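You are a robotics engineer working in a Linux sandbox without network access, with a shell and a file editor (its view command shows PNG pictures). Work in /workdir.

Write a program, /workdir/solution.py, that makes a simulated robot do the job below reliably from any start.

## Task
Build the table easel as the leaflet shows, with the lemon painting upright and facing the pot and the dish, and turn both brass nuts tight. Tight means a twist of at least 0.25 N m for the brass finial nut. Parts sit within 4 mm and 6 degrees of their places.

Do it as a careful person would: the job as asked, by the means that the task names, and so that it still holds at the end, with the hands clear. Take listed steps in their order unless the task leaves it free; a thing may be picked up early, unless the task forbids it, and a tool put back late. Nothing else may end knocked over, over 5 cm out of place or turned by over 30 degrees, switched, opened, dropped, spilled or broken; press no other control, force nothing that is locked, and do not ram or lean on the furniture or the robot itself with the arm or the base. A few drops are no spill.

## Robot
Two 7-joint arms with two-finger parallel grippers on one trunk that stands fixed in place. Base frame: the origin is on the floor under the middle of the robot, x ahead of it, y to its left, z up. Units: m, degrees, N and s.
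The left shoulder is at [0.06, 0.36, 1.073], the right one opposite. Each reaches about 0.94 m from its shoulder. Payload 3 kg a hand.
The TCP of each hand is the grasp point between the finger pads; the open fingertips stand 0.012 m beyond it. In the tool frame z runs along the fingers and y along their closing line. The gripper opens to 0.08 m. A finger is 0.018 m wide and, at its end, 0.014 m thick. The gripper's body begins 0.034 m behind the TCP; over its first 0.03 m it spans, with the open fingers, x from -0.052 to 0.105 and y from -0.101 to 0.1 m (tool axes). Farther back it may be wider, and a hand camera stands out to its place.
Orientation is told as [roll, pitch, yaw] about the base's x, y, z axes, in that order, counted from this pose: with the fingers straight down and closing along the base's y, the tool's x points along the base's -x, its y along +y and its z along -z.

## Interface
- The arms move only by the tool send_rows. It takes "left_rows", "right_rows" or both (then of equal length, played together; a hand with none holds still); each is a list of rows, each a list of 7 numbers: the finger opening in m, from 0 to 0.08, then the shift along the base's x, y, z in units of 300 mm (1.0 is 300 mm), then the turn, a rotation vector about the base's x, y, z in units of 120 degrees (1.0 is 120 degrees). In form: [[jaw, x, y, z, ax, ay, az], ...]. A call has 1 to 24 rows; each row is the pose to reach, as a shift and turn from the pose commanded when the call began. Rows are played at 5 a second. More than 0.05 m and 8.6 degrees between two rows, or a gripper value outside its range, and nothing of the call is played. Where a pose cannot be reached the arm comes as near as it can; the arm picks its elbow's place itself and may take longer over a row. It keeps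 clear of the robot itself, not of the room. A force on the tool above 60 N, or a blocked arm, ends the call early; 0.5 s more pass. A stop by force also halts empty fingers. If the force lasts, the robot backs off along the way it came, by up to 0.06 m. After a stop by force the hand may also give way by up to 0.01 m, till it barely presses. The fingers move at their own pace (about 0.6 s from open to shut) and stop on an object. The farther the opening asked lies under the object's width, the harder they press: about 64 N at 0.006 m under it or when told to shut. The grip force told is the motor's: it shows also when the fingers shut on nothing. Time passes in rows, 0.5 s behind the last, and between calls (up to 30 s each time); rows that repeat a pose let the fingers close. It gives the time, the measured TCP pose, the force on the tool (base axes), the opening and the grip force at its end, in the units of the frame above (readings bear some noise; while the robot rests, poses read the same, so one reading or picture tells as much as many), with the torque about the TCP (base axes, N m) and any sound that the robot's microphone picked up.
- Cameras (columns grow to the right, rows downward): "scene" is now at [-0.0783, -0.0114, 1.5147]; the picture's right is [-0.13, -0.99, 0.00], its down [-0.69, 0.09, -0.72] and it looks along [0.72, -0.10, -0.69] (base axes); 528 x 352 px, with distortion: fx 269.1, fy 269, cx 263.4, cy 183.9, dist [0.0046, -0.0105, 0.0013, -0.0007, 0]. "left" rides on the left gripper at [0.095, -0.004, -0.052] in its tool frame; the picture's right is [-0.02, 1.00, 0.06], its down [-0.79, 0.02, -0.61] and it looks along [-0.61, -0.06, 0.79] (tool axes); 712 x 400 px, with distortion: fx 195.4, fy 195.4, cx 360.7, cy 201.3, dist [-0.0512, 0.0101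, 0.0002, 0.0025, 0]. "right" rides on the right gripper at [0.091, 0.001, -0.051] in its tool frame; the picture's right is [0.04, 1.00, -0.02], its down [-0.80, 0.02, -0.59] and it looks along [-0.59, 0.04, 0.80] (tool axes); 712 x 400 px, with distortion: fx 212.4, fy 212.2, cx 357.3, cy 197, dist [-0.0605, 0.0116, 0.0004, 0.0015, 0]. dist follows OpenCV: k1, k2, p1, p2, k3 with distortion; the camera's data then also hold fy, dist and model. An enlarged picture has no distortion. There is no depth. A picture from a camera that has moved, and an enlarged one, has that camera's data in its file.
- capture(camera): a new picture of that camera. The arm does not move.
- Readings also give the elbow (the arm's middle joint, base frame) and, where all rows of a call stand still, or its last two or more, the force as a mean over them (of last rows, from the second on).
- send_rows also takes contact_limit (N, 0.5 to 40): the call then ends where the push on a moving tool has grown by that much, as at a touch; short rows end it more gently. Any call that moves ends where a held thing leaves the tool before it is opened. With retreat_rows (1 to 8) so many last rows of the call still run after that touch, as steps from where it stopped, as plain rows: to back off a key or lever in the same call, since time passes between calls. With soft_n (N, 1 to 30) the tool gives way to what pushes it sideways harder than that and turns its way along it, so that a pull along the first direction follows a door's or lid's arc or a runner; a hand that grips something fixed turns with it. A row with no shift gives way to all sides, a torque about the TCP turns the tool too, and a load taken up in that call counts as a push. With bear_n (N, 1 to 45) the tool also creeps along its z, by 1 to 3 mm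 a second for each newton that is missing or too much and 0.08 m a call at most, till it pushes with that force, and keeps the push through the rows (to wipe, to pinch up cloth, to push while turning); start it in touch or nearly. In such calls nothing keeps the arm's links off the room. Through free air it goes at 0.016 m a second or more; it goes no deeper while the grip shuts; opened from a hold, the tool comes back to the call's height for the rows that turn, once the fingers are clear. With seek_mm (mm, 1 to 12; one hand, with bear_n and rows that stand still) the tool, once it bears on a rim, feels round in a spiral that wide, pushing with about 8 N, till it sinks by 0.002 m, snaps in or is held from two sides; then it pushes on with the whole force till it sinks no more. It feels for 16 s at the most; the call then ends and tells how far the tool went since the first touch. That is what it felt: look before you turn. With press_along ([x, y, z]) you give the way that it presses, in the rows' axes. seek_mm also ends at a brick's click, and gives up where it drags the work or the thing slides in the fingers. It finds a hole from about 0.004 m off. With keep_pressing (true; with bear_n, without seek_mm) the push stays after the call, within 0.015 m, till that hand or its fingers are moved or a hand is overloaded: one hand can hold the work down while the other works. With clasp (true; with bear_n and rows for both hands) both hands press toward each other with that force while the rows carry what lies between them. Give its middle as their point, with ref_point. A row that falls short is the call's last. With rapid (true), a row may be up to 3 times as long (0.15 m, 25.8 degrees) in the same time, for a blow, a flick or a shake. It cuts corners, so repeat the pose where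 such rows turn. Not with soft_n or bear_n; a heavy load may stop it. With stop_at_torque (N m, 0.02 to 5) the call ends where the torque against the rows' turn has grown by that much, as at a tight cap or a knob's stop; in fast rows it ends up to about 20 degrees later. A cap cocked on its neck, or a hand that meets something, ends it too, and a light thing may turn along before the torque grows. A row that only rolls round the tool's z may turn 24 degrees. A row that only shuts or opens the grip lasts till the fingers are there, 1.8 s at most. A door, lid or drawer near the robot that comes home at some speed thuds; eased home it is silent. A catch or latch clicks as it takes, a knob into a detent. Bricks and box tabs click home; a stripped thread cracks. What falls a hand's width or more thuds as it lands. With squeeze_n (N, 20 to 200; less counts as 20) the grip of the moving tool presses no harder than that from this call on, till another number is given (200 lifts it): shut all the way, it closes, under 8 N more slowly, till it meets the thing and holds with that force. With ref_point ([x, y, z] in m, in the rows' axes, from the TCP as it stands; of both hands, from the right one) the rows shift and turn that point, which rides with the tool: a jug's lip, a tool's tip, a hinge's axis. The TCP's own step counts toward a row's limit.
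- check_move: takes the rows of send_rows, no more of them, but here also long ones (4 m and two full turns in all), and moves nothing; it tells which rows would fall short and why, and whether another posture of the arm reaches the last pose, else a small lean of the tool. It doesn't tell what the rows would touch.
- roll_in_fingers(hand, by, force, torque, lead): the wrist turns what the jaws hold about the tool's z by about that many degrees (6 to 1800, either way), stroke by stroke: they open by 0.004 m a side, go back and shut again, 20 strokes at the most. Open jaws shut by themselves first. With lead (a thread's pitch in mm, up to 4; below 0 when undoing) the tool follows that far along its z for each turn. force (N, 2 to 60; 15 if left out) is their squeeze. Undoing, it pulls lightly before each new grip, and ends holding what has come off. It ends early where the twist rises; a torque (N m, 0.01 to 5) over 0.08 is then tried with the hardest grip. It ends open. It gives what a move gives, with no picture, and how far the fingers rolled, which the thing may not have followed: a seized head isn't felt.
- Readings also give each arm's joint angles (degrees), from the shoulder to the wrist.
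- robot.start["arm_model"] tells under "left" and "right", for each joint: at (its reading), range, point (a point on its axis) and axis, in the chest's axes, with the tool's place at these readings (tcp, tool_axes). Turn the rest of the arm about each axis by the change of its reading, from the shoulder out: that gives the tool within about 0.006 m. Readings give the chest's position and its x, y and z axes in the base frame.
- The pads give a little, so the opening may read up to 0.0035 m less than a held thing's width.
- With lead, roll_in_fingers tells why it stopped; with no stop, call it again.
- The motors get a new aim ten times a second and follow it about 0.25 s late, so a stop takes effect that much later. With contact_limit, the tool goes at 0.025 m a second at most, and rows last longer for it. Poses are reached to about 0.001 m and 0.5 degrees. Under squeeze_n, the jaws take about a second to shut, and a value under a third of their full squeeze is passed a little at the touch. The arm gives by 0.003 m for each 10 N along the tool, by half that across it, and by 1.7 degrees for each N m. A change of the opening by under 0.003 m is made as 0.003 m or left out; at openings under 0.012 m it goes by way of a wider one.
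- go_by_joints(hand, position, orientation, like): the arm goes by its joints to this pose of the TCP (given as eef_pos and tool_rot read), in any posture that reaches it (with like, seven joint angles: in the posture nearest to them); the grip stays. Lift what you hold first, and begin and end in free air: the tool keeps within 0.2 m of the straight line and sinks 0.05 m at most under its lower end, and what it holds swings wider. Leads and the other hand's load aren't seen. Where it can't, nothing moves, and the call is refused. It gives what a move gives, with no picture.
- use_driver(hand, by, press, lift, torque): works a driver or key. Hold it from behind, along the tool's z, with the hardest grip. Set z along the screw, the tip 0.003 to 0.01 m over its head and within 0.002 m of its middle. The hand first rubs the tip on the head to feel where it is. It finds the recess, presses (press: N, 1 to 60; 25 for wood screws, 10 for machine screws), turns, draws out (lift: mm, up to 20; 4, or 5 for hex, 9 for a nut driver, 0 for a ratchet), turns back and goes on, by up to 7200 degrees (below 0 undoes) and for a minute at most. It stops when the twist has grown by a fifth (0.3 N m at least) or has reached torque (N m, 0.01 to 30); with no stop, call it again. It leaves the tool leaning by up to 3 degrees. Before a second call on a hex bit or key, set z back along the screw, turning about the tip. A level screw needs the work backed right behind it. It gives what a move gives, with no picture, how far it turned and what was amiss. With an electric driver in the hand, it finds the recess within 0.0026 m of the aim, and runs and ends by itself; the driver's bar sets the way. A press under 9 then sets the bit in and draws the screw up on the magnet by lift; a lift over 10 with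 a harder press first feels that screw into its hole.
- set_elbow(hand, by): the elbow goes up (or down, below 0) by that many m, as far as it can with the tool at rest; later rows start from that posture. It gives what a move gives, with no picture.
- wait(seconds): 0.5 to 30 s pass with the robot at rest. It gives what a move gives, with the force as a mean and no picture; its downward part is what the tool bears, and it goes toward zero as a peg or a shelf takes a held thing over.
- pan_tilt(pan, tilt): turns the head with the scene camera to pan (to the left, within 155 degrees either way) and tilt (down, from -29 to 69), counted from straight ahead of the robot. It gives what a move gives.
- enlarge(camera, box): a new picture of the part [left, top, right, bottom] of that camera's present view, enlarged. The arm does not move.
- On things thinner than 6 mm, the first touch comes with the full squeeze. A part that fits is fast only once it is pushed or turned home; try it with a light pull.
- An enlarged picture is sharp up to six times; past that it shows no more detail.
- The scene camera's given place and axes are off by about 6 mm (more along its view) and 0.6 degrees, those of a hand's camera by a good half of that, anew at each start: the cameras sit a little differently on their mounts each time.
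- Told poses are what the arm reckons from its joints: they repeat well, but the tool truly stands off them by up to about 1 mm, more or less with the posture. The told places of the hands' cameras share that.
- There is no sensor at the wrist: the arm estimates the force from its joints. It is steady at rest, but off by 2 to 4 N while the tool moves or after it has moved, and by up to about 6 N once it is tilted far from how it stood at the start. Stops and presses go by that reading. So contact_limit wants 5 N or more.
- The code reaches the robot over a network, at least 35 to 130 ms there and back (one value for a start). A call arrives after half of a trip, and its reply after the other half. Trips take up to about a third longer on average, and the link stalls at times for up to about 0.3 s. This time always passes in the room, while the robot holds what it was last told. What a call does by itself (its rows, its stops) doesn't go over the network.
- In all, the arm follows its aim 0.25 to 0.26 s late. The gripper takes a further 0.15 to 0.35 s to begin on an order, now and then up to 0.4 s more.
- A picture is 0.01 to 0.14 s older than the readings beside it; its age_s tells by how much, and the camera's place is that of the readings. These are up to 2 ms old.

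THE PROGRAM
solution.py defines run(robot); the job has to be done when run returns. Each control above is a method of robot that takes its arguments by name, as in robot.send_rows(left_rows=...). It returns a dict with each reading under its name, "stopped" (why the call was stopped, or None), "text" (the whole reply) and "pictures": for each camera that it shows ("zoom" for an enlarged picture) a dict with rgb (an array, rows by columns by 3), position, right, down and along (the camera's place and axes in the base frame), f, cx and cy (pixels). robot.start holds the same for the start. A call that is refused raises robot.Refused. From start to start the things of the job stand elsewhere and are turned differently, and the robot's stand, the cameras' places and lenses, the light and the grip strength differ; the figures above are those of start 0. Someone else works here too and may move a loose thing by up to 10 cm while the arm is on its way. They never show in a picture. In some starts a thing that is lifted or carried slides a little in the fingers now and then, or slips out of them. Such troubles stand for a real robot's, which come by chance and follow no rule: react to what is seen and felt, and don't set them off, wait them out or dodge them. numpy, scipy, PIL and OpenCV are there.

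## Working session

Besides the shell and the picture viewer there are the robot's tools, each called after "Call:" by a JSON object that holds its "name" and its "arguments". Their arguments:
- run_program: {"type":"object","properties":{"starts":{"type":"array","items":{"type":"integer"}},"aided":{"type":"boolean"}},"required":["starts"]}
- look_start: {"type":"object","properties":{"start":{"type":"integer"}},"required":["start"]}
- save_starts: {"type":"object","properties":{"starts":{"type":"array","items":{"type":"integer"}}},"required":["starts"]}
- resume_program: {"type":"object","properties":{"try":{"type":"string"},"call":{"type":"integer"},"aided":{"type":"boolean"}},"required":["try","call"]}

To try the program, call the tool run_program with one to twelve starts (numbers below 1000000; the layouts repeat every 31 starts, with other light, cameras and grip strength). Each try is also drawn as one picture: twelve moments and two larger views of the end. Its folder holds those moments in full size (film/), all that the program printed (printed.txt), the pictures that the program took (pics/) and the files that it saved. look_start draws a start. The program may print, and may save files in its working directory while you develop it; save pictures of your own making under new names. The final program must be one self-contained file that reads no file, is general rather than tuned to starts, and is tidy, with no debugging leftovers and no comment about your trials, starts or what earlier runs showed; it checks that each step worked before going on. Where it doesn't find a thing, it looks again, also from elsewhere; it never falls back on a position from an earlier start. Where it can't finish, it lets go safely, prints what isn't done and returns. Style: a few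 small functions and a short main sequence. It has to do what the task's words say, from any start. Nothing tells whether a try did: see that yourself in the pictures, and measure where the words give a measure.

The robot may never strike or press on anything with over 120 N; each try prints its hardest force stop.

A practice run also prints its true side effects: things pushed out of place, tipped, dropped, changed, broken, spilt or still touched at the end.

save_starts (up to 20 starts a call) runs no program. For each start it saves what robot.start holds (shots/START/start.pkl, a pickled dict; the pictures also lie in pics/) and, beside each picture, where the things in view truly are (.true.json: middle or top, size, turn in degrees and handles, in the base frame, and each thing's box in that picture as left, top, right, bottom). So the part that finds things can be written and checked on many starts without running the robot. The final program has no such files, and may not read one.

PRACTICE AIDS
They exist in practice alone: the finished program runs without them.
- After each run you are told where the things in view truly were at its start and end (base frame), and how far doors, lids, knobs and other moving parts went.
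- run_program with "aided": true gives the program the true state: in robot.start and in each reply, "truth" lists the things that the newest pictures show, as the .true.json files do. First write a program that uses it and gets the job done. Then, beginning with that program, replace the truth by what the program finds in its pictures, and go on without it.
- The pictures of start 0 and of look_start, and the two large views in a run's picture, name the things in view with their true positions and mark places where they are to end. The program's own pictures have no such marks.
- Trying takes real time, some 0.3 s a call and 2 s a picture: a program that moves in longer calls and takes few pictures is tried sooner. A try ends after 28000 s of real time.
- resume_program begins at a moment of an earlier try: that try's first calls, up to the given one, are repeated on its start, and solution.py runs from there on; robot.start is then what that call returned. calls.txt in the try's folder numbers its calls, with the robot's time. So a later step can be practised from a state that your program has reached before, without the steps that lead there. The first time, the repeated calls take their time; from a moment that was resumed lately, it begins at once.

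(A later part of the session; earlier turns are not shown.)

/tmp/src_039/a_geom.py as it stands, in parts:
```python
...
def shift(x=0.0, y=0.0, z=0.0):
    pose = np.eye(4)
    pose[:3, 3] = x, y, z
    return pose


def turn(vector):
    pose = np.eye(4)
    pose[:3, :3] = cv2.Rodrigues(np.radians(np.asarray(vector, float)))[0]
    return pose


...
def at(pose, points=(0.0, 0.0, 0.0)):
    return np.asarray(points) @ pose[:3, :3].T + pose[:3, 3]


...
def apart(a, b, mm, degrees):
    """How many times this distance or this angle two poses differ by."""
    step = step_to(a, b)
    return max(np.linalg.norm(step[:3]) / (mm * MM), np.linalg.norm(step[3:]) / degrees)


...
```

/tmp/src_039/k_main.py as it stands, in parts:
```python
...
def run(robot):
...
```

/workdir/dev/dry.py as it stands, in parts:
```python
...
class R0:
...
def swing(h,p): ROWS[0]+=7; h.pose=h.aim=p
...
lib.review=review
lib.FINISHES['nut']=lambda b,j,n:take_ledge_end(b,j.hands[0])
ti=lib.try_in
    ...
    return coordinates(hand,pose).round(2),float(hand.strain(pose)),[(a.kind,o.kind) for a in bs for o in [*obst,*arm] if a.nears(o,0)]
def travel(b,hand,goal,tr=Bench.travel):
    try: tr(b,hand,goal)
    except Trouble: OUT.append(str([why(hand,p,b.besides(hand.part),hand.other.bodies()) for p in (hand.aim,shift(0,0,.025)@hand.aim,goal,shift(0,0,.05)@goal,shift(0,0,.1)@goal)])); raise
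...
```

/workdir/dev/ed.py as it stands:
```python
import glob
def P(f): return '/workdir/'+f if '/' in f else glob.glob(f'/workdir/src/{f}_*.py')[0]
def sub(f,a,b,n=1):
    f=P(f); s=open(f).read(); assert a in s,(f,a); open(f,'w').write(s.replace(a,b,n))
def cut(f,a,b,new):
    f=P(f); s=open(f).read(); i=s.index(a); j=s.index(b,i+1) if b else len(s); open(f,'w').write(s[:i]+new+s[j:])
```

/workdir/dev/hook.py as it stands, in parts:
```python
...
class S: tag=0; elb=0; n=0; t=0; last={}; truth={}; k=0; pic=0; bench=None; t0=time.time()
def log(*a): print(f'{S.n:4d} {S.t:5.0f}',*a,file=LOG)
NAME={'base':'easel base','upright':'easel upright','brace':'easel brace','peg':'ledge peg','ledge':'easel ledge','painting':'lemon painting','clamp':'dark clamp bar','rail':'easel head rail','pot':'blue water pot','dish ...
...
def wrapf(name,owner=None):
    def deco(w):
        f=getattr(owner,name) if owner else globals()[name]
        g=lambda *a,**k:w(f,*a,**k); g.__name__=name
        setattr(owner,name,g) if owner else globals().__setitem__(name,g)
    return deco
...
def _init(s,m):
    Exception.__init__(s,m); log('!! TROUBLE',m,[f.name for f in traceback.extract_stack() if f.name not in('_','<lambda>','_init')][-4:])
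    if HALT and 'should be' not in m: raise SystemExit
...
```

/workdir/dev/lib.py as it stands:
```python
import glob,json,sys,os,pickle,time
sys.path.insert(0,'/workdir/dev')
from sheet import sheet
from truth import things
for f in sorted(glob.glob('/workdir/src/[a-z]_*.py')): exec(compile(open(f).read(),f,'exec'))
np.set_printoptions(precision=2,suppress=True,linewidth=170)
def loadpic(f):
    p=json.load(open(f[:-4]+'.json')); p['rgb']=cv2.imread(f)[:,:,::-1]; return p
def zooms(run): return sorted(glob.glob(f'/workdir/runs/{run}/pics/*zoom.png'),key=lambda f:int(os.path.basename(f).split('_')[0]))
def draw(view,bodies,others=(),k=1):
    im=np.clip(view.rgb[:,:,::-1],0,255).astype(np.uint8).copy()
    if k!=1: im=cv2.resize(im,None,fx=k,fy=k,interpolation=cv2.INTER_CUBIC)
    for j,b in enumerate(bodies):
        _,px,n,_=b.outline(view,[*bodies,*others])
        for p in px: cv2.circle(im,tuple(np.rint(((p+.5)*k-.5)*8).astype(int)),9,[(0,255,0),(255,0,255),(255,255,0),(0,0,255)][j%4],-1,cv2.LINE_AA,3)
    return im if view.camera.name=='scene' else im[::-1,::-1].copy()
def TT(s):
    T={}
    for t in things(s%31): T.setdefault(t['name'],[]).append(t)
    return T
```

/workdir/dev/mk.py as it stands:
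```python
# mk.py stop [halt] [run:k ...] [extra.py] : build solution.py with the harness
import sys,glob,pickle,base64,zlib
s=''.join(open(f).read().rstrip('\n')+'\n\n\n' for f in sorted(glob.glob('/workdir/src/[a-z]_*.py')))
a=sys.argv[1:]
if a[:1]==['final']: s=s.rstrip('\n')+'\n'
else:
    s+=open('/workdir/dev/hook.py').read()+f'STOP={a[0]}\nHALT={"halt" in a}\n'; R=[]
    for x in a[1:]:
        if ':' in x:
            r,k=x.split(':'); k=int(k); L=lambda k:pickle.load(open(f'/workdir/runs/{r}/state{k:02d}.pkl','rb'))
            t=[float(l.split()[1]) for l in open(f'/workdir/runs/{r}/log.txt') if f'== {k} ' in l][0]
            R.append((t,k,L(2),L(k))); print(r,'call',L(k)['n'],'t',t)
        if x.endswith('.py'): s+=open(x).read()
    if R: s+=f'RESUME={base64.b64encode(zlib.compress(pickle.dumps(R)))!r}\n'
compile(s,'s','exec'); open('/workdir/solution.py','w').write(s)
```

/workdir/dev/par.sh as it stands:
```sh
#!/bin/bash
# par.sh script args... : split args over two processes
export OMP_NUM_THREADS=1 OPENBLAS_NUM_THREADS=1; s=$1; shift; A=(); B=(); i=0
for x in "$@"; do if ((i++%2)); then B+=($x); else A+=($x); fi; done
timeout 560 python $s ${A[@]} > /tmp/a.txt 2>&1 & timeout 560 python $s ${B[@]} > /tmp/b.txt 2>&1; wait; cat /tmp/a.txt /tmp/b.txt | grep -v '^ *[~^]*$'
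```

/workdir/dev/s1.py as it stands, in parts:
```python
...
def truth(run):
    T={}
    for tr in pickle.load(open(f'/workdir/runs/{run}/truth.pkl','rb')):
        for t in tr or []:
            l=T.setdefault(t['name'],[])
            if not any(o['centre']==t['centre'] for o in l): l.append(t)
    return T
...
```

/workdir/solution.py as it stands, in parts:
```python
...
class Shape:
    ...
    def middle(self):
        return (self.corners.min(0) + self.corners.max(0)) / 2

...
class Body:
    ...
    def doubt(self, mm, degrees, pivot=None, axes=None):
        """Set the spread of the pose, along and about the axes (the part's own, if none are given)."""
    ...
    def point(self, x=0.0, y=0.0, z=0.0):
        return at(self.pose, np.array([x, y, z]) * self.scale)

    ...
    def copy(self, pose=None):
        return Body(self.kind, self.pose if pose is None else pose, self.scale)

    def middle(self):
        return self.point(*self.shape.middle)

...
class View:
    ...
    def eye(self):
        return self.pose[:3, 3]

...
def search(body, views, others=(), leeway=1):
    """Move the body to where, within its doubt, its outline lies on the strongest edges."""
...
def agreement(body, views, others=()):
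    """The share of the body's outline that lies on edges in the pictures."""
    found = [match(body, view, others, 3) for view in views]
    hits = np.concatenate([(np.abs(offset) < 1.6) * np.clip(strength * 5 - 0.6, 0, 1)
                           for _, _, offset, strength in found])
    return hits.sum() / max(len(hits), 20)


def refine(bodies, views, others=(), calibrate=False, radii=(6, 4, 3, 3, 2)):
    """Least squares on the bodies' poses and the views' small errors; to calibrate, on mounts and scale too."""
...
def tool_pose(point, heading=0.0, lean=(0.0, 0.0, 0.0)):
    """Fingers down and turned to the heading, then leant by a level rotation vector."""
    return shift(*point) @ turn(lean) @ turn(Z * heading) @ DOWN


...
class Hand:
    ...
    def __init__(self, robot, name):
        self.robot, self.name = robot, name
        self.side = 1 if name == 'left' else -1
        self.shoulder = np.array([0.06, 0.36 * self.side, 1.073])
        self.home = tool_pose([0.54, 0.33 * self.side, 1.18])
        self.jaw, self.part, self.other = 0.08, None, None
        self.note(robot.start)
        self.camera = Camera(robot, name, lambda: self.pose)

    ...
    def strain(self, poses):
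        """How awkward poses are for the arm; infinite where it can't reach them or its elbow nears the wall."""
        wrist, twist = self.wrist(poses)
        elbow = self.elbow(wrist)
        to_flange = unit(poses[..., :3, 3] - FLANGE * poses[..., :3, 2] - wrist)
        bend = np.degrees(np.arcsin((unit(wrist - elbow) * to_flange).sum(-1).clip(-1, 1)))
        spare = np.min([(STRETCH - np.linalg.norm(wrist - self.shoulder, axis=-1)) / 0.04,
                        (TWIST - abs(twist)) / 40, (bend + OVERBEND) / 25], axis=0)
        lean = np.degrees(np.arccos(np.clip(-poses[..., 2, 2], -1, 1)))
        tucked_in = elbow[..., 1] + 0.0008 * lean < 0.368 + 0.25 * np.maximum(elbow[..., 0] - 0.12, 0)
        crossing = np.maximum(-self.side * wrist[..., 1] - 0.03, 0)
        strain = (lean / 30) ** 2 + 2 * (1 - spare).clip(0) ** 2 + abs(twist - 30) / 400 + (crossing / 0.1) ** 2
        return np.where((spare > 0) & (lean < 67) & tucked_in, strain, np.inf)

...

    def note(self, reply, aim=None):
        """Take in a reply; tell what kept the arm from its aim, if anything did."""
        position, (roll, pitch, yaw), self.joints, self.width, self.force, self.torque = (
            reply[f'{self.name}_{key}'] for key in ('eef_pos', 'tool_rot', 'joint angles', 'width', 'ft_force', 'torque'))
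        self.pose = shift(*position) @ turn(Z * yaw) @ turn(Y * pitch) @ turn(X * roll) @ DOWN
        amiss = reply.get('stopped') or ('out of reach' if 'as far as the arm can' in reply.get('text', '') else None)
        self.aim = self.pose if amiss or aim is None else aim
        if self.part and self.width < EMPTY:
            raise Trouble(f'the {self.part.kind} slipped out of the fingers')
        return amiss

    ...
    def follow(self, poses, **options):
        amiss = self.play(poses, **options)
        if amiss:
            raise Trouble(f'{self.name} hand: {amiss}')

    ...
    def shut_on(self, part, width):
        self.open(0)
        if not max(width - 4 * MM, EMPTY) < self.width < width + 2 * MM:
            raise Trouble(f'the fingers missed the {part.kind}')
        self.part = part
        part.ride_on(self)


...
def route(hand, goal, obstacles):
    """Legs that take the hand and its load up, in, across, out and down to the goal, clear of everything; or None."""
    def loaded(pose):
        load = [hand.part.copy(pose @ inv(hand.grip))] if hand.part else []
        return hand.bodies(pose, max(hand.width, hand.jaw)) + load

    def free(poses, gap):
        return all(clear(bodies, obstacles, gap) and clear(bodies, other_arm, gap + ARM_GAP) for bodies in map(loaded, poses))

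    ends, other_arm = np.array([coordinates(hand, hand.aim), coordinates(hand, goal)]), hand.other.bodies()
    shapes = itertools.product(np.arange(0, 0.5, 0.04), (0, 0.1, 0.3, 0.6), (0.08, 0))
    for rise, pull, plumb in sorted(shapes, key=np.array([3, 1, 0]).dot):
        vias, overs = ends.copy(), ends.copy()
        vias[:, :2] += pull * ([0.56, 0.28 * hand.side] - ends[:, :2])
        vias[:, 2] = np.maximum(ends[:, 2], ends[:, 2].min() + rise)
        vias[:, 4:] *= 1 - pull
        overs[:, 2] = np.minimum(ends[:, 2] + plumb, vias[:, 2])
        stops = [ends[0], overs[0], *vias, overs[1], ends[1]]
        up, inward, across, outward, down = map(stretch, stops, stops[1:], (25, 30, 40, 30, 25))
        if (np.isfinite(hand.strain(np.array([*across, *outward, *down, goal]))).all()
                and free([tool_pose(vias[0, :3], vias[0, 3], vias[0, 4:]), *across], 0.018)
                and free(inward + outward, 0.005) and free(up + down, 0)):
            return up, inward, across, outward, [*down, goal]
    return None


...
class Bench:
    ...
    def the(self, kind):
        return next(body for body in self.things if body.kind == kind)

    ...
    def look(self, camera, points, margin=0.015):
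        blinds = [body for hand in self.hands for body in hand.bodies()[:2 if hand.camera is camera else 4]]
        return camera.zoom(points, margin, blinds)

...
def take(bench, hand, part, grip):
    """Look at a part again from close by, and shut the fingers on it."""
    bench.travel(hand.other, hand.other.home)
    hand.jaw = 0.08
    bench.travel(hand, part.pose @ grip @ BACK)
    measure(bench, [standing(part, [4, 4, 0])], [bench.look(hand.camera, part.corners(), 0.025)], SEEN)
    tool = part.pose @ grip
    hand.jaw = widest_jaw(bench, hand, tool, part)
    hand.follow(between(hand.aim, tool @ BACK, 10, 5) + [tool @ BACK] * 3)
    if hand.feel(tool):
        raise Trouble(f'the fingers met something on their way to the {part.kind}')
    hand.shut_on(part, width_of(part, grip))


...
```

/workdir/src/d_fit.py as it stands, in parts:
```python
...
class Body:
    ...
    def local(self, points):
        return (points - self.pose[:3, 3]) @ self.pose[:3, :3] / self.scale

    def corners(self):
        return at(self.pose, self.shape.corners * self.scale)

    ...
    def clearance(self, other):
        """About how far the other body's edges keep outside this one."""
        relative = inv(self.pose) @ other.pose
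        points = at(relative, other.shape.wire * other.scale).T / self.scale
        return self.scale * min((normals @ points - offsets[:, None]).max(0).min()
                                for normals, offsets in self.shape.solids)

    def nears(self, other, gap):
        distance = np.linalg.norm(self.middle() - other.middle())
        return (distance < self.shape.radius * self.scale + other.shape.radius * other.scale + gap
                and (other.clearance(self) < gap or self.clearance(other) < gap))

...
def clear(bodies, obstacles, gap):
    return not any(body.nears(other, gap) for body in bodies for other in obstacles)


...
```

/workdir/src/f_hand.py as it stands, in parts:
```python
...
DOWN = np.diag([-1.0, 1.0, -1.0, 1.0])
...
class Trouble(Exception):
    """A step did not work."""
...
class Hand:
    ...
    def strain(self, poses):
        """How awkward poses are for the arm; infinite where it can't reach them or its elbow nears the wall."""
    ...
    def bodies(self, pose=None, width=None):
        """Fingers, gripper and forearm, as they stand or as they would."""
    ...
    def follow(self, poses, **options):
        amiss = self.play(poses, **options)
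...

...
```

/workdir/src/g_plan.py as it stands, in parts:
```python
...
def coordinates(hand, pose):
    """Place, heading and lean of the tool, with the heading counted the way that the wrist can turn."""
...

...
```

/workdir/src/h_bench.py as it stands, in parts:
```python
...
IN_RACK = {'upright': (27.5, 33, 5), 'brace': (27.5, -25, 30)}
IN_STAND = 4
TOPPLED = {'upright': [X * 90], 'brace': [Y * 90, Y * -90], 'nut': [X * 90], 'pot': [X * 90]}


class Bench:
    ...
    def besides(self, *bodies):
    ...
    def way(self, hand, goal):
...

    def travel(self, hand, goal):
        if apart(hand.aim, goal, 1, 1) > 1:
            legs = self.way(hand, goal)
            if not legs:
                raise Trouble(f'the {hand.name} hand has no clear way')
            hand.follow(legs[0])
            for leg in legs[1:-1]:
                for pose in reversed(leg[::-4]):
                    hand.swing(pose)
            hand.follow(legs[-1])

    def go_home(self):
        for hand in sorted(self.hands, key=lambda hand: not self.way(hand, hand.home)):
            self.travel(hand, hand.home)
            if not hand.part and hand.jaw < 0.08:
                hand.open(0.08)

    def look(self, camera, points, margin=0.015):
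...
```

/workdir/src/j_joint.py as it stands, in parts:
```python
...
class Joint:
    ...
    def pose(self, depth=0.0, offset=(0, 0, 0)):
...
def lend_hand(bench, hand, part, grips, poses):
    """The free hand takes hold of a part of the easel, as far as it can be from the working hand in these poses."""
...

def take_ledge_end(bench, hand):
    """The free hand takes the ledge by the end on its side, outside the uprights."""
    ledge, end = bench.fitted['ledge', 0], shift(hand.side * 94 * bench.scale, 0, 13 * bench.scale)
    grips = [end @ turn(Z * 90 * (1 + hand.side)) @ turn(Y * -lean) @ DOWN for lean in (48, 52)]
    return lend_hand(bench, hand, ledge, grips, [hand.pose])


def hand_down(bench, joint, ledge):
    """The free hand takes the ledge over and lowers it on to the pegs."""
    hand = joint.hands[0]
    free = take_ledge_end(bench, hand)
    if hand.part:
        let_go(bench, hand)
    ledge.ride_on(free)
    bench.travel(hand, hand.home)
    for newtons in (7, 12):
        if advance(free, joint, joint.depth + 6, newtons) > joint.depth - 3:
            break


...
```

```bash
cd /workdir/dev; cat > d4.py <<'E'
import dry,lib
from dry import *
lh=lib.lend_hand
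def lend(b,h,part,grips,poses):
    try: return lh(b,h,part,grips,poses)
    except Trouble:
        for g in grips:
            t=part.pose@g; print(coordinates(h.other,t),h.other.strain(t),[(a.kind,o.kind,round(min(a.clearance(o),o.clearance(a))*1e3,1)) for a in h.other.bodies(t,.054) for o in [*b.besides(part),*h.bodies()] if a.nears(o,0.03)], part.local(at(t,[.095,0,-.052])))
        raise
lib.lend_hand=lend
for dry.S in map(int,sys.argv[1:]):
    OUT.clear()
    try: lib.run(R0(st))
    except StopIteration: pass
    print(dry.S,*[x.replace('array','').replace('  ','') for x in OUT[-4:]])
E
./par.sh d4.py 2 10 14 7 11 | cut -c1-900
```

```text
[  0.64  -0.11   0.82  77.    46.77 -10.8    0.  ] 2.682619958829698 [('finger', 'upright', np.float64(19.5)), ('finger', 'peg', np.float64(2.1)), ('finger', 'painting', np.float64(23.3)), ('finger', 'upright', np.float64(19.5)), ('finger', 'brace', np.float64(13.6)), ('finger', 'peg', np.float64(9.7)), ('finger', 'painting', np.float64(23.3)), ('gripper', 'upright', np.float64(5.0)), ('gripper', 'painting', np.float64(18.3)), ('gripper', 'clamp', np.float64(-3.6)), ('gripper', 'rail', np.float64(14.0)), ('gripper', 'pot', np.float64(27.2))] [203.51  -0.   -25.36]
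[  0.64  -0.11   0.82  77.    50.67 -11.7    0.  ] 3.1317567061753353 [('finger', 'upright', np.float64(19.5)), ('finger', 'peg', np.float64(1.6)), ('finger', 'painting', np.float64(23.3)), ('finger', 'upright', np.float64(19.5)), ('finger', 'brace', np.float64(13.8)), ('finger', 'peg', np.float64(9.7)), ('finger', 'painting', np.float64(23.3)), ('gripper', 'upright', np.float64(7.6)), ('gripper', 'painting', np.float64(22.5)), ('gripper', 'clamp', np.float64(-0.4)), ('gripper', 'rail', np.float64(16.9)), ('gripper', 'nut', np.float64(26.7))] [200.57   0.   -32.91]
2 Lcl15 Lra0 Lnu0 FAIL fit ('nut', -1) the right hand cannot hold the ledge
14 Lcl0 Lra0 [(([ 0.54,0.33,1.18,0.,0., -0.,0.]), 0.04644083593749336, []), (([ 0.54,0.33,1.2 ,0.,0., -0.,0.]), 0.04644083593749336, []), (([0.56,-0.22, 0.81, -60., 0.,-0., 0.]), 1.791064452783478, []), (([0.56,-0.22, 0.86, -60., 0.,-0., 0.]), 1.7072182556733198, []), (([0.56,-0.22, 0.91, -60., 0.,-0., 0.]), 1.7421051376874594, [])] FAIL fit ('nut', -1) the left hand has no clear way
11 !gr-upright Lup15 [(([ 0.54,0.33,1.18,0.,0., -0.,0.]), 0.04644083593749336, []), (([ 0.54,0.33,1.2 ,0.,0., -0.,0.]), 0.04644083593749336, []), (([ 0.58, -0.25,0.8 , -106.,-28.84,8.27,0.]), 1.5854898190392206, []), (([ 0.58, -0.25,0.85, -106.,-28.84,8.27,0.]), 1.477018134226236, []), (([ 0.58, -0.25,0.9 , -106.,-28.84,8.27,0.]), 1.447689009001938, [])] FAIL fit ('peg', 1) the left hand has no clear way
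10 [0.64 -0.02 -103] Lpe35 [(([ 0.57,0.13,0.79, -120., 30.31,-17.5 ,0.]), 1.5548205989467776, []), (([ 0.57,0.13,0.81, -120., 30.31,-17.5 ,0.]), 1.5584744937664403, []), (([ 0.59, -0.17,0.79, -210.,-17.5 ,-30.31,0.]), 1.817753491715148, []), (([ 0.59, -0.17,0.84, -210.,-17.5 ,-30.31,0.]), 1.7932348168978498, []), (([ 0.59, -0.17,0.89, -210.,-17.5 ,-30.31,0.]), 1.7995258400706746, [])] FAIL fit ('peg', -1) the left hand has no clear way
7 Rpe5 Lpe30 [(([0.63,-0.19, 0.79,30.,15., -25.98, 0.]), 3.936697557541402, []), (([0.63,-0.19, 0.81,30.,15., -25.98, 0.]), 3.76676967577661, []), (([0.59,-0.08, 0.8 , -13.,-6.75, -29.23, 0.]), 1.114218499158407, []), (([0.59,-0.08, 0.85, -13.,-6.75, -29.23, 0.]), 1.1113175629978123, []), (([0.59,-0.08, 0.9 , -13.,-6.75, -29.23, 0.]), 1.1086102131361755, [])] FAIL fit ('peg', 1) the left hand has no clear way
```

```bash
cd /workdir/dev; python - <<'E'
from ed import *
cut('j','def take_ledge_end(','def hand_down','''def take_end(bench, hand, beam):
    """The free hand takes a beam by the end on its side, outside the uprights."""
    end = shift(*np.array([hand.side * (beam.shape.corners[:, 0].max() - 6), 0, 13]) * beam.scale)
    grips = [end @ turn(Z * 90 * (1 + hand.side)) @ turn(Y * -lean) @ DOWN for lean in (48, 52)]
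    return lend_hand(bench, hand, beam, grips, [hand.pose])


''')
sub('j','free = take_ledge_end(bench, hand)','free = take_end(bench, hand, ledge)')
sub('j','    take_ledge_end(bench, hand)',"    take_end(bench, hand, bench.fitted['clamp', 0])")
sub('dev/dry.py','take_ledge_end(b,j.hands[0])',"take_end(b,j.hands[0],b.fitted['clamp',0])")
cut('h','    def travel(','    def go_home','''    def travel(self, hand, goal):
        """Take a hand to a pose; the other one backs off from its home if it is in the way."""
        if apart(hand.aim, goal, 1, 1) < 1:
            return
        legs, other = self.way(hand, goal), hand.other
        if not legs and apart(other.aim, other.home, 5, 5) < 1:
            other.swing(BACK_OFF @ other.home)
            legs = self.way(hand, goal)
        if not legs:
            raise Trouble(f'the {hand.name} hand has no clear way')
        hand.follow(legs[0])
        for leg in legs[1:-1]:
            for pose in reversed(leg[::-4]):
                hand.swing(pose)
        hand.follow(legs[-1])

''')
sub('h',"IN_STAND = 4\n","IN_STAND = 4\nBACK_OFF = shift(-0.12, -0.06, 0.08)\n")
E
time ./par.sh dry.py $(seq 0 15) | sed 's/!gr-upright //g; s/.*-103\] \(.*Lle\)/\1/; s/array//g; s/  */ /g' | cut -c1-400
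```

```text
Rpe0 Rpe40 Lup5 Lpe40 Rup5 Lle10 Rle52 Lpa0 Lba5 Lcl15 Lra5 Rnu0 Lnu0 Rcl48 Rnu0 Lcl48 Rba5 [0.78 -0.08 -114] Rdi5 Rpo5
Rpe35 Lup10 Rpe0 Lpe40 Rup5 Lle0 Rle52 Lpa0 Lcl15 Lra0 Lnu0 Rcl48 Rnu0 Lcl48 Lba10 [0.70 0.01 -89] Rdi5 Rpo5
Rpe30 Lup15 Rpe0 Lpe35 Rup10 Lle10 Rle52 Lpa0 Lcl0 Lra0 Rnu0 Lnu0 Rcl48 Rnu0 Lcl48 Lba5 [0.77 -0.00 -79] Rdi5 Rpo5
Rpe35 Lup10 Rpe0 Lpe35 Rup10 Lle5 Rle48 Lpa0 Lcl0 Lra0 Rnu5 Lnu0 Rcl48 Rnu0 Lcl48 Lba5 [0.78 0.08 -90] Rdi10 Rpo20
Rpe0 Rpe35 Lup5 Rpe0 Lpe35 Rup5 Lba0 Lle0 Rle52 Lpa0 Lcl10 Lra10 Rnu5 Lnu0 Rcl48 Rnu0 Lcl48 Lba0 [0.74 -0.04 -88] Rdi20 Rpo0
10 35s 551 Rpe0 Rpe0 Rnu0 Lba0 [0.62 -0.06 -143] Rpo5 Rbr40 Rup30 Rup35 Rbr15 Rbr25 Lba0 Rbr25 Rbr25 Lba0 [0.64 -0.02 -103] Lpe35 [(([ 0.57, 0.13, 0.79, -120. , 30.31, -17.5 , 0. ]), 1.5548205989467776, []), (([ 0.57, 0.13, 0.81, -120. , 30.31, -17.5 , 0. ]), 1.5584744937664403, []), (([ 0.59, -0.17, 0.79, -210. , -17.5 , -30.31, 0. ]), 1.817753491715148, []), (([ 0.59, -0.17, 0.84, -210. , -17.5 
Rpe30 Lup15 Rpe0 Lpe30 Rup15 Lle0 Rle52 Lpa0 Lcl0 Lra0 Rnu5 Lnu0 Rcl48 Rnu0 Lcl48 Lba5 [0.81 0.09 -69] Rdi20 Rpo20
Rpe5 Rpe30 Lup15 Rpe0 Lpe30 Rup15 Lle0 Rle52 Lpa0 Lcl0 Lra0 Lnu0 Rcl48 Rnu0 Lcl48 Lba5 [0.78 0.08 -101] Rdi10 Rpo35
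Rpe30 Lup15 Rpe0 Lpe35 Rup10 Lle5 Rle52 Lpa0 Lcl25 Lra0 Lnu0 Rcl48 Rnu0 Lcl48 Lba5 [0.74 0.01 -101] Rdi25 Rpo5
Rpe40 Lup5 Lpe0 Lpe35 Rup10 Lle0 Rle52 Lpa5 Lcl0 Lra0 Lnu0 Rcl48 Rnu0 Lcl48 Lba10 [0.73 0.08 -75] Rdi10 Rpo5
Rpe30 Lup15 Rpe0 Lpe35 Rup10 Lle0 Rle52 Lpa0 Lcl0 Lra0 Lnu5 Lnu0 Rcl48 Rnu0 Lcl48 Lba5 [0.67 0.11 -76] Rdi5 Rpo5
Rpe0 Rpe30 Lup15 Rpe5 Lpe30 Rup20 Lle0 Rle52 Lpa0 Lcl20 Lra0 Lnu0 Rcl48 Rnu0 Lcl48 Rba5 [0.76 -0.02 -72] Rdi5 Rpo5
Rpe0 Rpe30 Lup15 Rpe0 Lpe35 Rup10 Lle15 Rle48 Lpa0 Lcl0 Lra0 Lnu0 Rcl48 Rnu0 Lcl48 Rba5 [0.74 -0.05 -71] Rdi25 Rpo5
Rpe30 Lup15 Lpe30 Rup15 Lle0 Rle52 Lpa0 Lcl15 Lcl10 Lra5 Lnu0 Rcl48 Rnu0 Lcl48 Lba5 [0.72 -0.04 -87] Rdi5 Rpo5
Rpe30 Lup15 Lpe35 Rup10 Lle10 Rle52 Lpa0 Lba5 Lcl5 Lra5 Rnu0 Lnu0 Rcl48 Rnu0 Lcl48 Rba5 [0.77 -0.08 -95] Rdi10 Rpo5
Rpe30 Lup15 Rpe10 Lpe30 Rup20 Lle10 Rle48 Lpa0 Lcl5 Lra0 Lnu0 Rcl48 Rnu0 Lcl48 Lba5 [0.74 -0.06 -95] Rdi5 Rpo5
real	5m36.688s
user	10m45.315s
sys	0m0.169s
```

```bash
cd /workdir/dev; time ./par.sh dry.py $(seq 16 30) | sed -E 's/!gr-upright //g; s/^([0-9]+ [0-9]+s).*-103\] (.*Lle)/\1 \2/; s/array//g; s/  */ /g' | cut -c1-400
```

```text
16 41s Lba0 Rpe10 Rpe40 Lup5 Rpe10 Lpe35 Rup10 Lba0 Lle10 Rle52 Lpa5 Lcl15 Lra5 Rnu0 Lnu0 Rcl48 Rnu20 Rnu0 Lcl48 Lba10 [0.74 -0.10 -115] Rdi5 Rpo5
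18 31s Rpe30 Lup15 Rpe0 Lpe30 Rup15 Lle0 Rle52 Lpa0 Lcl0 Lra0 Rnu5 Lnu0 Rcl48 Rnu0 Lcl48 Lba5 [0.73 0.02 -79] Rdi5 Rpo5
20 39s Rpe30 Lup15 Rpe0 Lpe35 Rup5 Lle0 Rle52 Lpa0 Lcl0 Lra0 Lnu0 Rcl48 Rnu0 Lcl48 Lba0 [0.77 0.06 -88] Rdi35 Rpo15
22 26s Rpe30 Lup15 Lpe35 Rup10 Lle15 Rle48 Lpa0 Lcl5 Lra0 Lnu0 Rcl48 Rnu0 Lcl48 Lba5 [0.76 -0.01 -105] Rdi10 Rpo5
24 38s Rpe30 Lup15 Lpe5 Lpe30 Rup20 Lle0 Rle52 Lpa0 Lcl0 Lra10 Rnu5 Lnu0 Rcl48 Rnu5 Rnu0 Lcl48 Lba0 [0.77 0.06 -88] Rdi5 Rpo15
26 83s 1274 Rpe0 Rnu0 Rnu0 Lba0 [0.62 -0.06 -143] Rup5 Rup5 Rbr0 Rbr25 Rbr0 Rbr30 Lba0 [0.64 -0.00 -111] Rpe10 Rpe30 Lup15 Rpe0 Lpe30 Rup20 Lle5 Rle52 Lpa0 Lcl0 Lra0 Rnu5 Lnu0 Rcl48 Rnu0 Lcl48 Lba5 [0.77 0.06 -80] Rdi45 Rpo10
28 31s Rpe0 Rpe35 Lup10 Rpe0 Lpe35 Rup10 Lle5 Rle52 Lpa0 Lcl5 Lra0 Rnu5 Lnu0 Rcl48 Rnu0 Lcl48 Rba10 [0.72 -0.01 -64] Rdi10 Rpo5
30 43s Rpe30 Lup15 Rpe0 Lpe35 Rup10 Lle15 Rle48 Lpa0 Lcl5 Lra0 Lnu0 Rcl48 Rnu0 Lcl48 Lba5 [0.73 -0.04 -102] Rdi10 Rpo5
17 36s Rpe30 Lup15 Rpe25 Lpe30 Rup20 Lba0 Lle5 Rle52 Lpa0 Lcl10 Lra0 Lnu0 Rcl48 Rnu0 Lcl48 Lba5 [0.77 -0.02 -106] Rdi5 Rpo5
19 37s Rpe30 Lup15 Rpe0 Lpe30 Rup15 Lle0 Rle52 Lpa0 Lcl0 Lra0 Lnu0 Rcl48 Rnu0 Lcl48 Lba5 [0.77 0.07 -67] Rdi5 Rpo10
21 38s Rpe0 Rpe40 Lup5 Rpe0 Lpe40 Rup5 Lba0 Lle0 Rle52 Lpa0 Lcl5 Lra0 Rnu0 Lnu0 Rcl48 Rnu0 Lcl48 Lba10 [0.69 -0.07 -98] Rdi5 Rpo5
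23 36s Rpe30 Lup15 Rpe0 Lpe35 Rup10 Lle0 Rle52 Lpa0 Lcl0 Lra0 Lnu0 Rcl48 Rnu0 Lcl48 Lba5 [0.74 0.03 -108] Rdi5 Rpo10
25 35s Rpe30 Lup15 Rpe0 Lpe30 Rup20 Lle20 Rle48 Lpa0 Lcl0 Lra5 Rnu5 Lnu0 Rcl48 Rnu0 Lcl48 Lba5 [0.74 -0.02 -111] Rdi5 Rpo5
27 33s Rpe30 Lup15 Rpe0 Lpe35 Rup10 Lba0 Lle0 Rle52 Lpa0 Lcl0 Lra5 Lnu0 Rcl48 Rnu0 Lcl48 Lba5 [0.74 -0.05 -118] Rdi5 Rpo5
29 44s 1191 Rnu0 Lba0 [0.61 0.02 -151] Lup15 Rup20 Rbr0 Rbr45 !gr-rack Rbr10 Rbr20 Lba0 [0.62 0.01 -111] Rpe30 Lup15 Rpe0 Lpe30 Rup15 Lle0 Rle52 Lpa0 Lcl0 Lra0 Lnu0 Rcl48 Rnu10 Rnu0 Lcl48 Lba5 [0.77 0.13 -80] Rdi20 Rpo20
real	5m32.323s
user	9m47.083s
sys	0m0.136s
```

```bash
cd /workdir/dev; python - <<'E'
from ed import *
sub('f',"        self.note(robot.start)\n","        self.shunned = []\n        self.note(robot.start)\n")
sub('f',"""        return np.where((spare > 0)""","""        strain += sum(3 * np.exp(-((poses - pose) ** 2 * [3, 3, 3, 80]).sum((-1, -2))) for pose in self.shunned)
        return np.where((spare > 0)""")
sub('f','''    def note(self, reply''','''    def trouble(self, pose, why):
        """The trouble that the hand has had with a pose; later plans keep away from that pose if they can."""
        self.shunned.append(pose)
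        return Trouble(f'{self.name} hand: {why}')

    def note(self, reply''')
sub('f',"raise Trouble(f'{self.name} hand: {amiss}')","raise self.trouble(poses[-1], amiss)")
sub('f',"raise Trouble(f'{self.name} hand: {amiss}')","raise self.trouble(pose, amiss)")
sub('f',"raise Trouble(f'the fingers missed","raise self.trouble(self.pose, f'the fingers missed")
sub('i',"raise Trouble(f'the fingers met","raise hand.trouble(tool, f'the fingers met")
sub('h',"raise Trouble(f'the {hand.name} hand has no clear way')","raise hand.trouble(goal, 'there is no clear way')")
sub('g',"""(0, 0.1, 0.3, 0.6), (0.08, 0))
    for rise, pull, plumb in sorted(shapes, key=np.array([3, 1, 0]).dot):""","""(0, 0.1, 0.3, 0.6), (0.08, 0), (0, 1))
    for rise, pull, plumb, inmost in sorted(shapes, key=np.array([3, 1, 0, 2]).dot):""")
sub('g',"pull * ([0.56, 0.28 * hand.side] - ends[:, :2])","pull * (([0.36, 0] if inmost else [0.56, 0.28 * hand.side]) - ends[:, :2])")
sub('dev/hook.py',"('_','<lambda>','_init')","('_','<lambda>','_init','trouble')")
E
python dry.py 10 | sed -E 's/!gr-upright //g; s/array//g; s/  */ /g' | cut -c1-700; python mk.py 2; cat > /tmp/x.py <<'E'

@wrapf('survey')
def _(f,B):
    f(B)
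    for h,kinds in zip(B.hands,(('ledge','rail','base'),('dish','pot','base'))):
        for k in kinds:
            p=B.the(k)
            for hd in (0,-110*h.side):
                try:
                    h.jaw=.08; B.travel(h,tool_pose(p.point(0,-50*(k=='base'),90),hd))
                except Trouble: continue
                v=B.look(h.camera,p.corners(),.025); c=p.copy().doubt(3,[0,0,2],axes=np.eye(4)); search(c,[v],B.besides(p)); refine([c],[v],B.besides(p))
                t=S.truth[NAME[k]][0]; log('GAUGE',h.name,k,hd,(c.middle()-t['centre'])@h.pose[:3,:3]*1e3,round(agreement(c,[v],B.besides(p)),2))
        B.travel(h,h.home); h.shunned.clear()
E
cat /tmp/x.py >> ../solution.py
```

```text
10 39s 551 Rpe0 Rpe0 Rnu0 Lba0 [0.62 -0.06 -143] Rpo5 Rbr40 Rup30 Rup35 Rbr15 Rbr25 Lba0 Rbr25 Rbr25 Lba0 [0.64 -0.02 -103] Lpe35 [(([ 0.57, 0.13, 0.79, -120. , 30.31, -17.5 , 0. ]), 1.554820611971401, []), (([ 0.57, 0.13, 0.81, -120. , 30.31, -17.5 , 0. ]), 1.5584745061558454, []), (([ 0.59, -0.17, 0.79, -210. , -17.5 , -30.31, 0. ]), 4.817753491715148, []), (([ 0.59, -0.17, 0.84, -210. , -17.5 , -30.31, 0. ]), 4.249427076131795, []), (([ 0.59, -0.17, 0.89, -210. , -17.5 , -30.31, 0. ]), 3.14751273242234, [])] FAIL fit ('peg', -1) left hand: there is no clear way
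```

Call:
{"name": "run_program", "arguments": {"starts": [129,132,133,134,135], "aided": true}}

```text
start 129: the program ran to its end; ended at 273 s after 199 calls; force stops 1, the hardest at 60 N; side effects: easel base hangs over the edge; picture: runs/040_start129/film.png
truly, at the start (base frame, m): easel base middle [0.675, 0.11, 0.75], turned -76.0 degrees; easel upright middle [0.777, -0.045, 0.846], turned 78.0 degrees; easel brace middle [0.722, -0.034, 0.781], turned -102.0 degrees; ledge peg middle [0.608, -0.041, 0.742], turned -111.0 degrees; easel upright middle [0.766, -0.098, 0.846], turned 78.0 degrees; easel brace middle [0.712, -0.087, 0.781], turned -102.0 degrees; ledge peg middle [0.646, -0.149, 0.742], turned 179.0 degrees; easel ledge middle [0.744, 0.367, 0.746], turned 9.0 degrees; lemon painting middle [0.576, 0.35, 0.784], turned 124.0 degrees; dark clamp bar middle [0.75, 0.278, 0.745], turned 12.0 degrees; easel head rail middle [0.751, 0.424, 0.744], turned 4.0 degrees; blue water pot middle [0.754, -0.166, 0.757], turned -7.0 degrees; white paint dish middle [0.752, -0.267, 0.747], turned 7.0 degrees; brass finial nut middle [0.612, -0.111, 0.744], turned -80.0 degrees; brass finial nut middle [0.684, -0.268, 0.744], turned -87.0 degrees; slotted block middle [0.576, 0.35, 0.748], turned -56.0 degrees
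truly, at the end (base frame, m): easel base middle [0.591, 0.051, 0.75], turned -150.0 degrees; easel upright middle [0.777, -0.045, 0.846], turned 78.0 degrees; easel brace middle [0.722, -0.034, 0.781], turned -102.0 degrees; ledge peg middle [0.602, -0.237, 0.742], turned -30.0 degrees; easel upright middle [0.766, -0.098, 0.846], turned 78.0 degrees; easel brace middle [0.712, -0.087, 0.781], turned -102.0 degrees; ledge peg middle [0.646, -0.149, 0.742], turned 179.0 degrees; easel ledge middle [0.744, 0.367, 0.746], turned 9.0 degrees; lemon painting middle [0.576, 0.35, 0.784], turned 124.0 degrees; dark clamp bar middle [0.75, 0.278, 0.745], turned 12.0 degrees; easel head rail middle [0.751, 0.424, 0.744], turned 4.0 degrees; blue water pot middle [0.754, -0.166, 0.757], turned -7.0 degrees; white paint dish middle [0.752, -0.267, 0.747], turned 7.0 degrees; brass finial nut middle [0.612, -0.111, 0.744], turned -80.0 degrees; brass finial nut middle [0.684, -0.268, 0.744], turned -87.0 degrees; slotted block middle [0.576, 0.35, 0.748], turned -56.0 degrees

start 132: the program ran to its end; ended at 210 s after 162 calls; force stops 0; side effects: none; picture: runs/040_start132/film.png
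truly, at the start (base frame, m): easel base middle [0.744, -0.038, 0.759], turned -88.0 degrees; easel upright middle [0.75, -0.23, 0.859], turned 68.0 degrees; easel brace middle [0.697, -0.208, 0.79], turned -112.0 degrees; ledge peg middle [0.596, -0.292, 0.75], turned 33.0 degrees; easel upright middle [0.729, -0.281, 0.859], turned -21.0 degrees; easel brace middle [0.676, -0.259, 0.79], turned -112.0 degrees; ledge peg middle [0.566, -0.228, 0.75], turned -74.0 degrees; easel ledge middle [0.772, 0.132, 0.754], turned -9.0 degrees; lemon painting middle [0.618, 0.243, 0.793], turned 118.0 degrees; dark clamp bar middle [0.828, 0.204, 0.753], turned -7.0 degrees; easel head rail middle [0.837, 0.295, 0.752], turned -7.0 degrees; blue water pot middle [0.648, -0.351, 0.766], turned -1.0 degrees; white paint dish middle [0.882, -0.363, 0.755], turned 11.0 degrees; brass finial nut middle [0.549, -0.311, 0.752], turned -60.0 degrees; brass finial nut middle [0.558, -0.157, 0.752], turned -98.0 degrees; slotted block middle [0.618, 0.243, 0.756], turned -62.0 degrees
truly, at the end (base frame, m): easel base middle [0.626, -0.05, 0.759], turned -144.0 degrees; easel upright middle [0.75, -0.23, 0.859], turned 68.0 degrees; easel brace middle [0.697, -0.208, 0.79], turned -112.0 degrees; ledge peg middle [0.596, -0.292, 0.75], turned 33.0 degrees; easel upright middle [0.729, -0.281, 0.859], turned -21.0 degrees; easel brace middle [0.676, -0.259, 0.79], turned -112.0 degrees; ledge peg middle [0.566, -0.228, 0.75], turned -74.0 degrees; easel ledge middle [0.772, 0.132, 0.754], turned -9.0 degrees; lemon painting middle [0.618, 0.243, 0.793], turned 118.0 degrees; dark clamp bar middle [0.828, 0.204, 0.753], turned -7.0 degrees; easel head rail middle [0.837, 0.295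, 0.752], turned -7.0 degrees; blue water pot middle [0.648, -0.351, 0.766], turned -1.0 degrees; white paint dish middle [0.882, -0.363, 0.755], turned 11.0 degrees; brass finial nut middle [0.549, -0.311, 0.752], turned -60.0 degrees; brass finial nut middle [0.522, -0.38, 0.752], turned -142.0 degrees; slotted block middle [0.618, 0.243, 0.756], turned -62.0 degrees

start 133: the program ran to its end; ended at 207 s after 149 calls; force stops 0; side effects: none; picture: runs/040_start133/film.png
truly, at the start (base frame, m): easel base middle [0.745, -0.046, 0.749], turned -71.0 degrees; easel upright middle [0.813, -0.227, 0.848], turned 77.0 degrees; easel brace middle [0.758, -0.213, 0.781], turned -103.0 degrees; ledge peg middle [0.663, -0.271, 0.741], turned -21.0 degrees; easel upright middle [0.8, -0.28, 0.848], turned 77.0 degrees; easel brace middle [0.745, -0.267, 0.781], turned -103.0 degrees; ledge peg middle [0.578, -0.224, 0.741], turned -92.0 degrees; easel ledge middle [0.783, 0.125, 0.744], turned 2.0 degrees; lemon painting middle [0.593, 0.234, 0.783], turned 97.0 degrees; dark clamp bar middle [0.752, 0.236, 0.744], turned 4.0 degrees; easel head rail middle [0.759, 0.346, 0.743], turned -11.0 degrees; blue water pot middle [0.683, -0.356, 0.756], turned -1.0 degrees; white paint dish middle [0.901, -0.307, 0.745], turned -11.0 degrees; brass finial nut middle [0.601, -0.271, 0.743], turned -137.0 degrees; brass finial nut middle [0.565, -0.112, 0.743], turned -47.0 degrees; slotted block middle [0.593, 0.234, 0.746], turned -83.0 degrees
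truly, at the end (base frame, m): easel base middle [0.622, -0.054, 0.749], turned -142.0 degrees; easel upright middle [0.813, -0.227, 0.848], turned 77.0 degrees; easel brace middle [0.758, -0.213, 0.781], turned -103.0 degrees; ledge peg middle [0.663, -0.271, 0.741], turned -21.0 degrees; easel upright middle [0.8, -0.28, 0.848], turned 77.0 degrees; easel brace middle [0.745, -0.267, 0.781], turned -103.0 degrees; ledge peg middle [0.578, -0.224, 0.741], turned -92.0 degrees; easel ledge middle [0.783, 0.125, 0.744], turned 2.0 degrees; lemon painting middle [0.593, 0.234, 0.783], turned 97.0 degrees; dark clamp bar middle [0.752, 0.236, 0.744], turned 4.0 degrees; easel head rail middle [0.759, 0.346, 0.743], turned -11.0 degrees; blue water pot middle [0.683, -0.356, 0.756], turned -1.0 degrees; white paint dish middle [0.901, -0.307, 0.745], turned -11.0 degrees; brass finial nut middle [0.601, -0.271, 0.743], turned -137.0 degrees; brass finial nut middle [0.542, -0.319, 0.743], turned -45.0 degrees; slotted block middle [0.593, 0.234, 0.746], turned -83.0 degrees

start 134: the program ran to its end; ended at 301 s after 242 calls; force stops 0; side effects: none; picture: runs/040_start134/film.png
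truly, at the start (base frame, m): easel base middle [0.707, -0.015, 0.744], turned -82.0 degrees; easel upright middle [0.961, -0.168, 0.839], turned 71.0 degrees; easel brace middle [0.91, -0.15, 0.774], turned -109.0 degrees; ledge peg middle [0.652, -0.174, 0.736], turned -99.0 degrees; easel upright middle [0.944, -0.217, 0.839], turned 71.0 degrees; easel brace middle [0.893, -0.2, 0.774], turned -109.0 degrees; ledge peg middle [0.583, -0.195, 0.736], turned -102.0 degrees; easel ledge middle [0.779, 0.232, 0.74], turned 4.0 degrees; lemon painting middle [0.616, 0.239, 0.777], turned 122.0 degrees; dark clamp bar middle [0.784, 0.163, 0.739], turned 7.0 degrees; easel head rail middle [0.805, 0.331, 0.738], turned -29.0 degrees; blue water pot middle [0.808, -0.187, 0.751], turned -4.0 degrees; white paint dish middle [0.573, -0.265, 0.741], turned -44.0 degrees; brass finial nut middle [0.573, -0.123, 0.738], turned -87.0 degrees; brass finial nut middle [0.718, -0.279, 0.738], turned -78.0 degrees; slotted block middle [0.616, 0.239, 0.741], turned -58.0 degrees
truly, at the end (base frame, m): easel base middle [0.62, -0.055, 0.744], turned -143.0 degrees; easel upright middle [0.961, -0.168, 0.839], turned 71.0 degrees; easel brace middle [0.91, -0.15, 0.774], turned -109.0 degrees; ledge peg middle [0.64, -0.34, 0.736], turned 120.0 degrees; easel upright middle [0.944, -0.217, 0.839], turned 71.0 degrees; easel brace middle [0.893, -0.2, 0.774], turned -109.0 degrees; ledge peg middle [0.66, -0.241, 0.736], turned 150.0 degrees; easel ledge middle [0.779, 0.232, 0.74], turned 4.0 degrees; lemon painting middle [0.616, 0.239, 0.777], turned 122.0 degrees; dark clamp bar middle [0.784, 0.163, 0.739], turned 7.0 degrees; easel head rail middle [0.805, 0.331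, 0.738], turned -29.0 degrees; blue water pot middle [0.808, -0.187, 0.751], turned -4.0 degrees; white paint dish middle [0.573, -0.265, 0.741], turned -44.0 degrees; brass finial nut middle [0.562, -0.359, 0.738], turned -89.0 degrees; brass finial nut middle [0.718, -0.279, 0.738], turned -78.0 degrees

start 135: the program ran to its end; ended at 272 s after 208 calls; force stops 0; side effects: none; picture: runs/040_start135/film.png
truly, at the start (base frame, m): easel base middle [0.724, -0.038, 0.762], turned -87.0 degrees; easel upright middle [0.872, -0.25, 0.86], turned 165.0 degrees; easel brace middle [0.817, -0.238, 0.793], turned -102.0 degrees; ledge peg middle [0.701, -0.192, 0.753], turned -17.0 degrees; easel upright middle [0.861, -0.303, 0.86], turned 78.0 degrees; easel brace middle [0.806, -0.291, 0.793], turned -102.0 degrees; ledge peg middle [0.574, -0.285, 0.753], turned 164.0 degrees; easel ledge middle [0.772, 0.184, 0.757], turned -5.0 degrees; lemon painting middle [0.609, 0.229, 0.796], turned 100.0 degrees; dark clamp bar middle [0.804, 0.115, 0.757], turned 8.0 degrees; easel head rail middle [0.81, 0.289, 0.756], turned -23.0 degrees; blue water pot middle [0.716, -0.415, 0.769], turned 9.0 degrees; white paint dish middle [0.698, -0.289, 0.758], turned 5.0 degrees; brass finial nut middle [0.599, -0.368, 0.756], turned -110.0 degrees; brass finial nut middle [0.582, -0.179, 0.756], turned -123.0 degrees; slotted block middle [0.609, 0.229, 0.759], turned -80.0 degrees
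truly, at the end (base frame, m): easel base middle [0.621, -0.054, 0.762], turned -143.0 degrees; easel upright middle [0.872, -0.25, 0.86], turned 165.0 degrees; easel brace middle [0.817, -0.238, 0.793], turned -102.0 degrees; ledge peg middle [0.541, -0.417, 0.753], turned 0.0 degrees; easel upright middle [0.861, -0.303, 0.86], turned 78.0 degrees; easel brace middle [0.806, -0.291, 0.793], turned -102.0 degrees; ledge peg middle [0.574, -0.285, 0.753], turned 164.0 degrees; easel ledge middle [0.772, 0.184, 0.757], turned -5.0 degrees; lemon painting middle [0.609, 0.229, 0.796], turned 100.0 degrees; dark clamp bar middle [0.804, 0.115, 0.757], turned 8.0 degrees; easel head rail middle [0.762, 0.344, 0.756], turned -23.0 degrees; blue water pot middle [0.716, -0.415, 0.769], turned 9.0 degrees; white paint dish middle [0.698, -0.289, 0.758], turned 5.0 degrees; brass finial nut middle [0.599, -0.368, 0.756], turned -110.0 degrees; brass finial nut middle [0.541, -0.219, 0.756], turned -140.0 degrees; slotted block middle [0.609, 0.229, 0.759], turned -80.0 degrees
```

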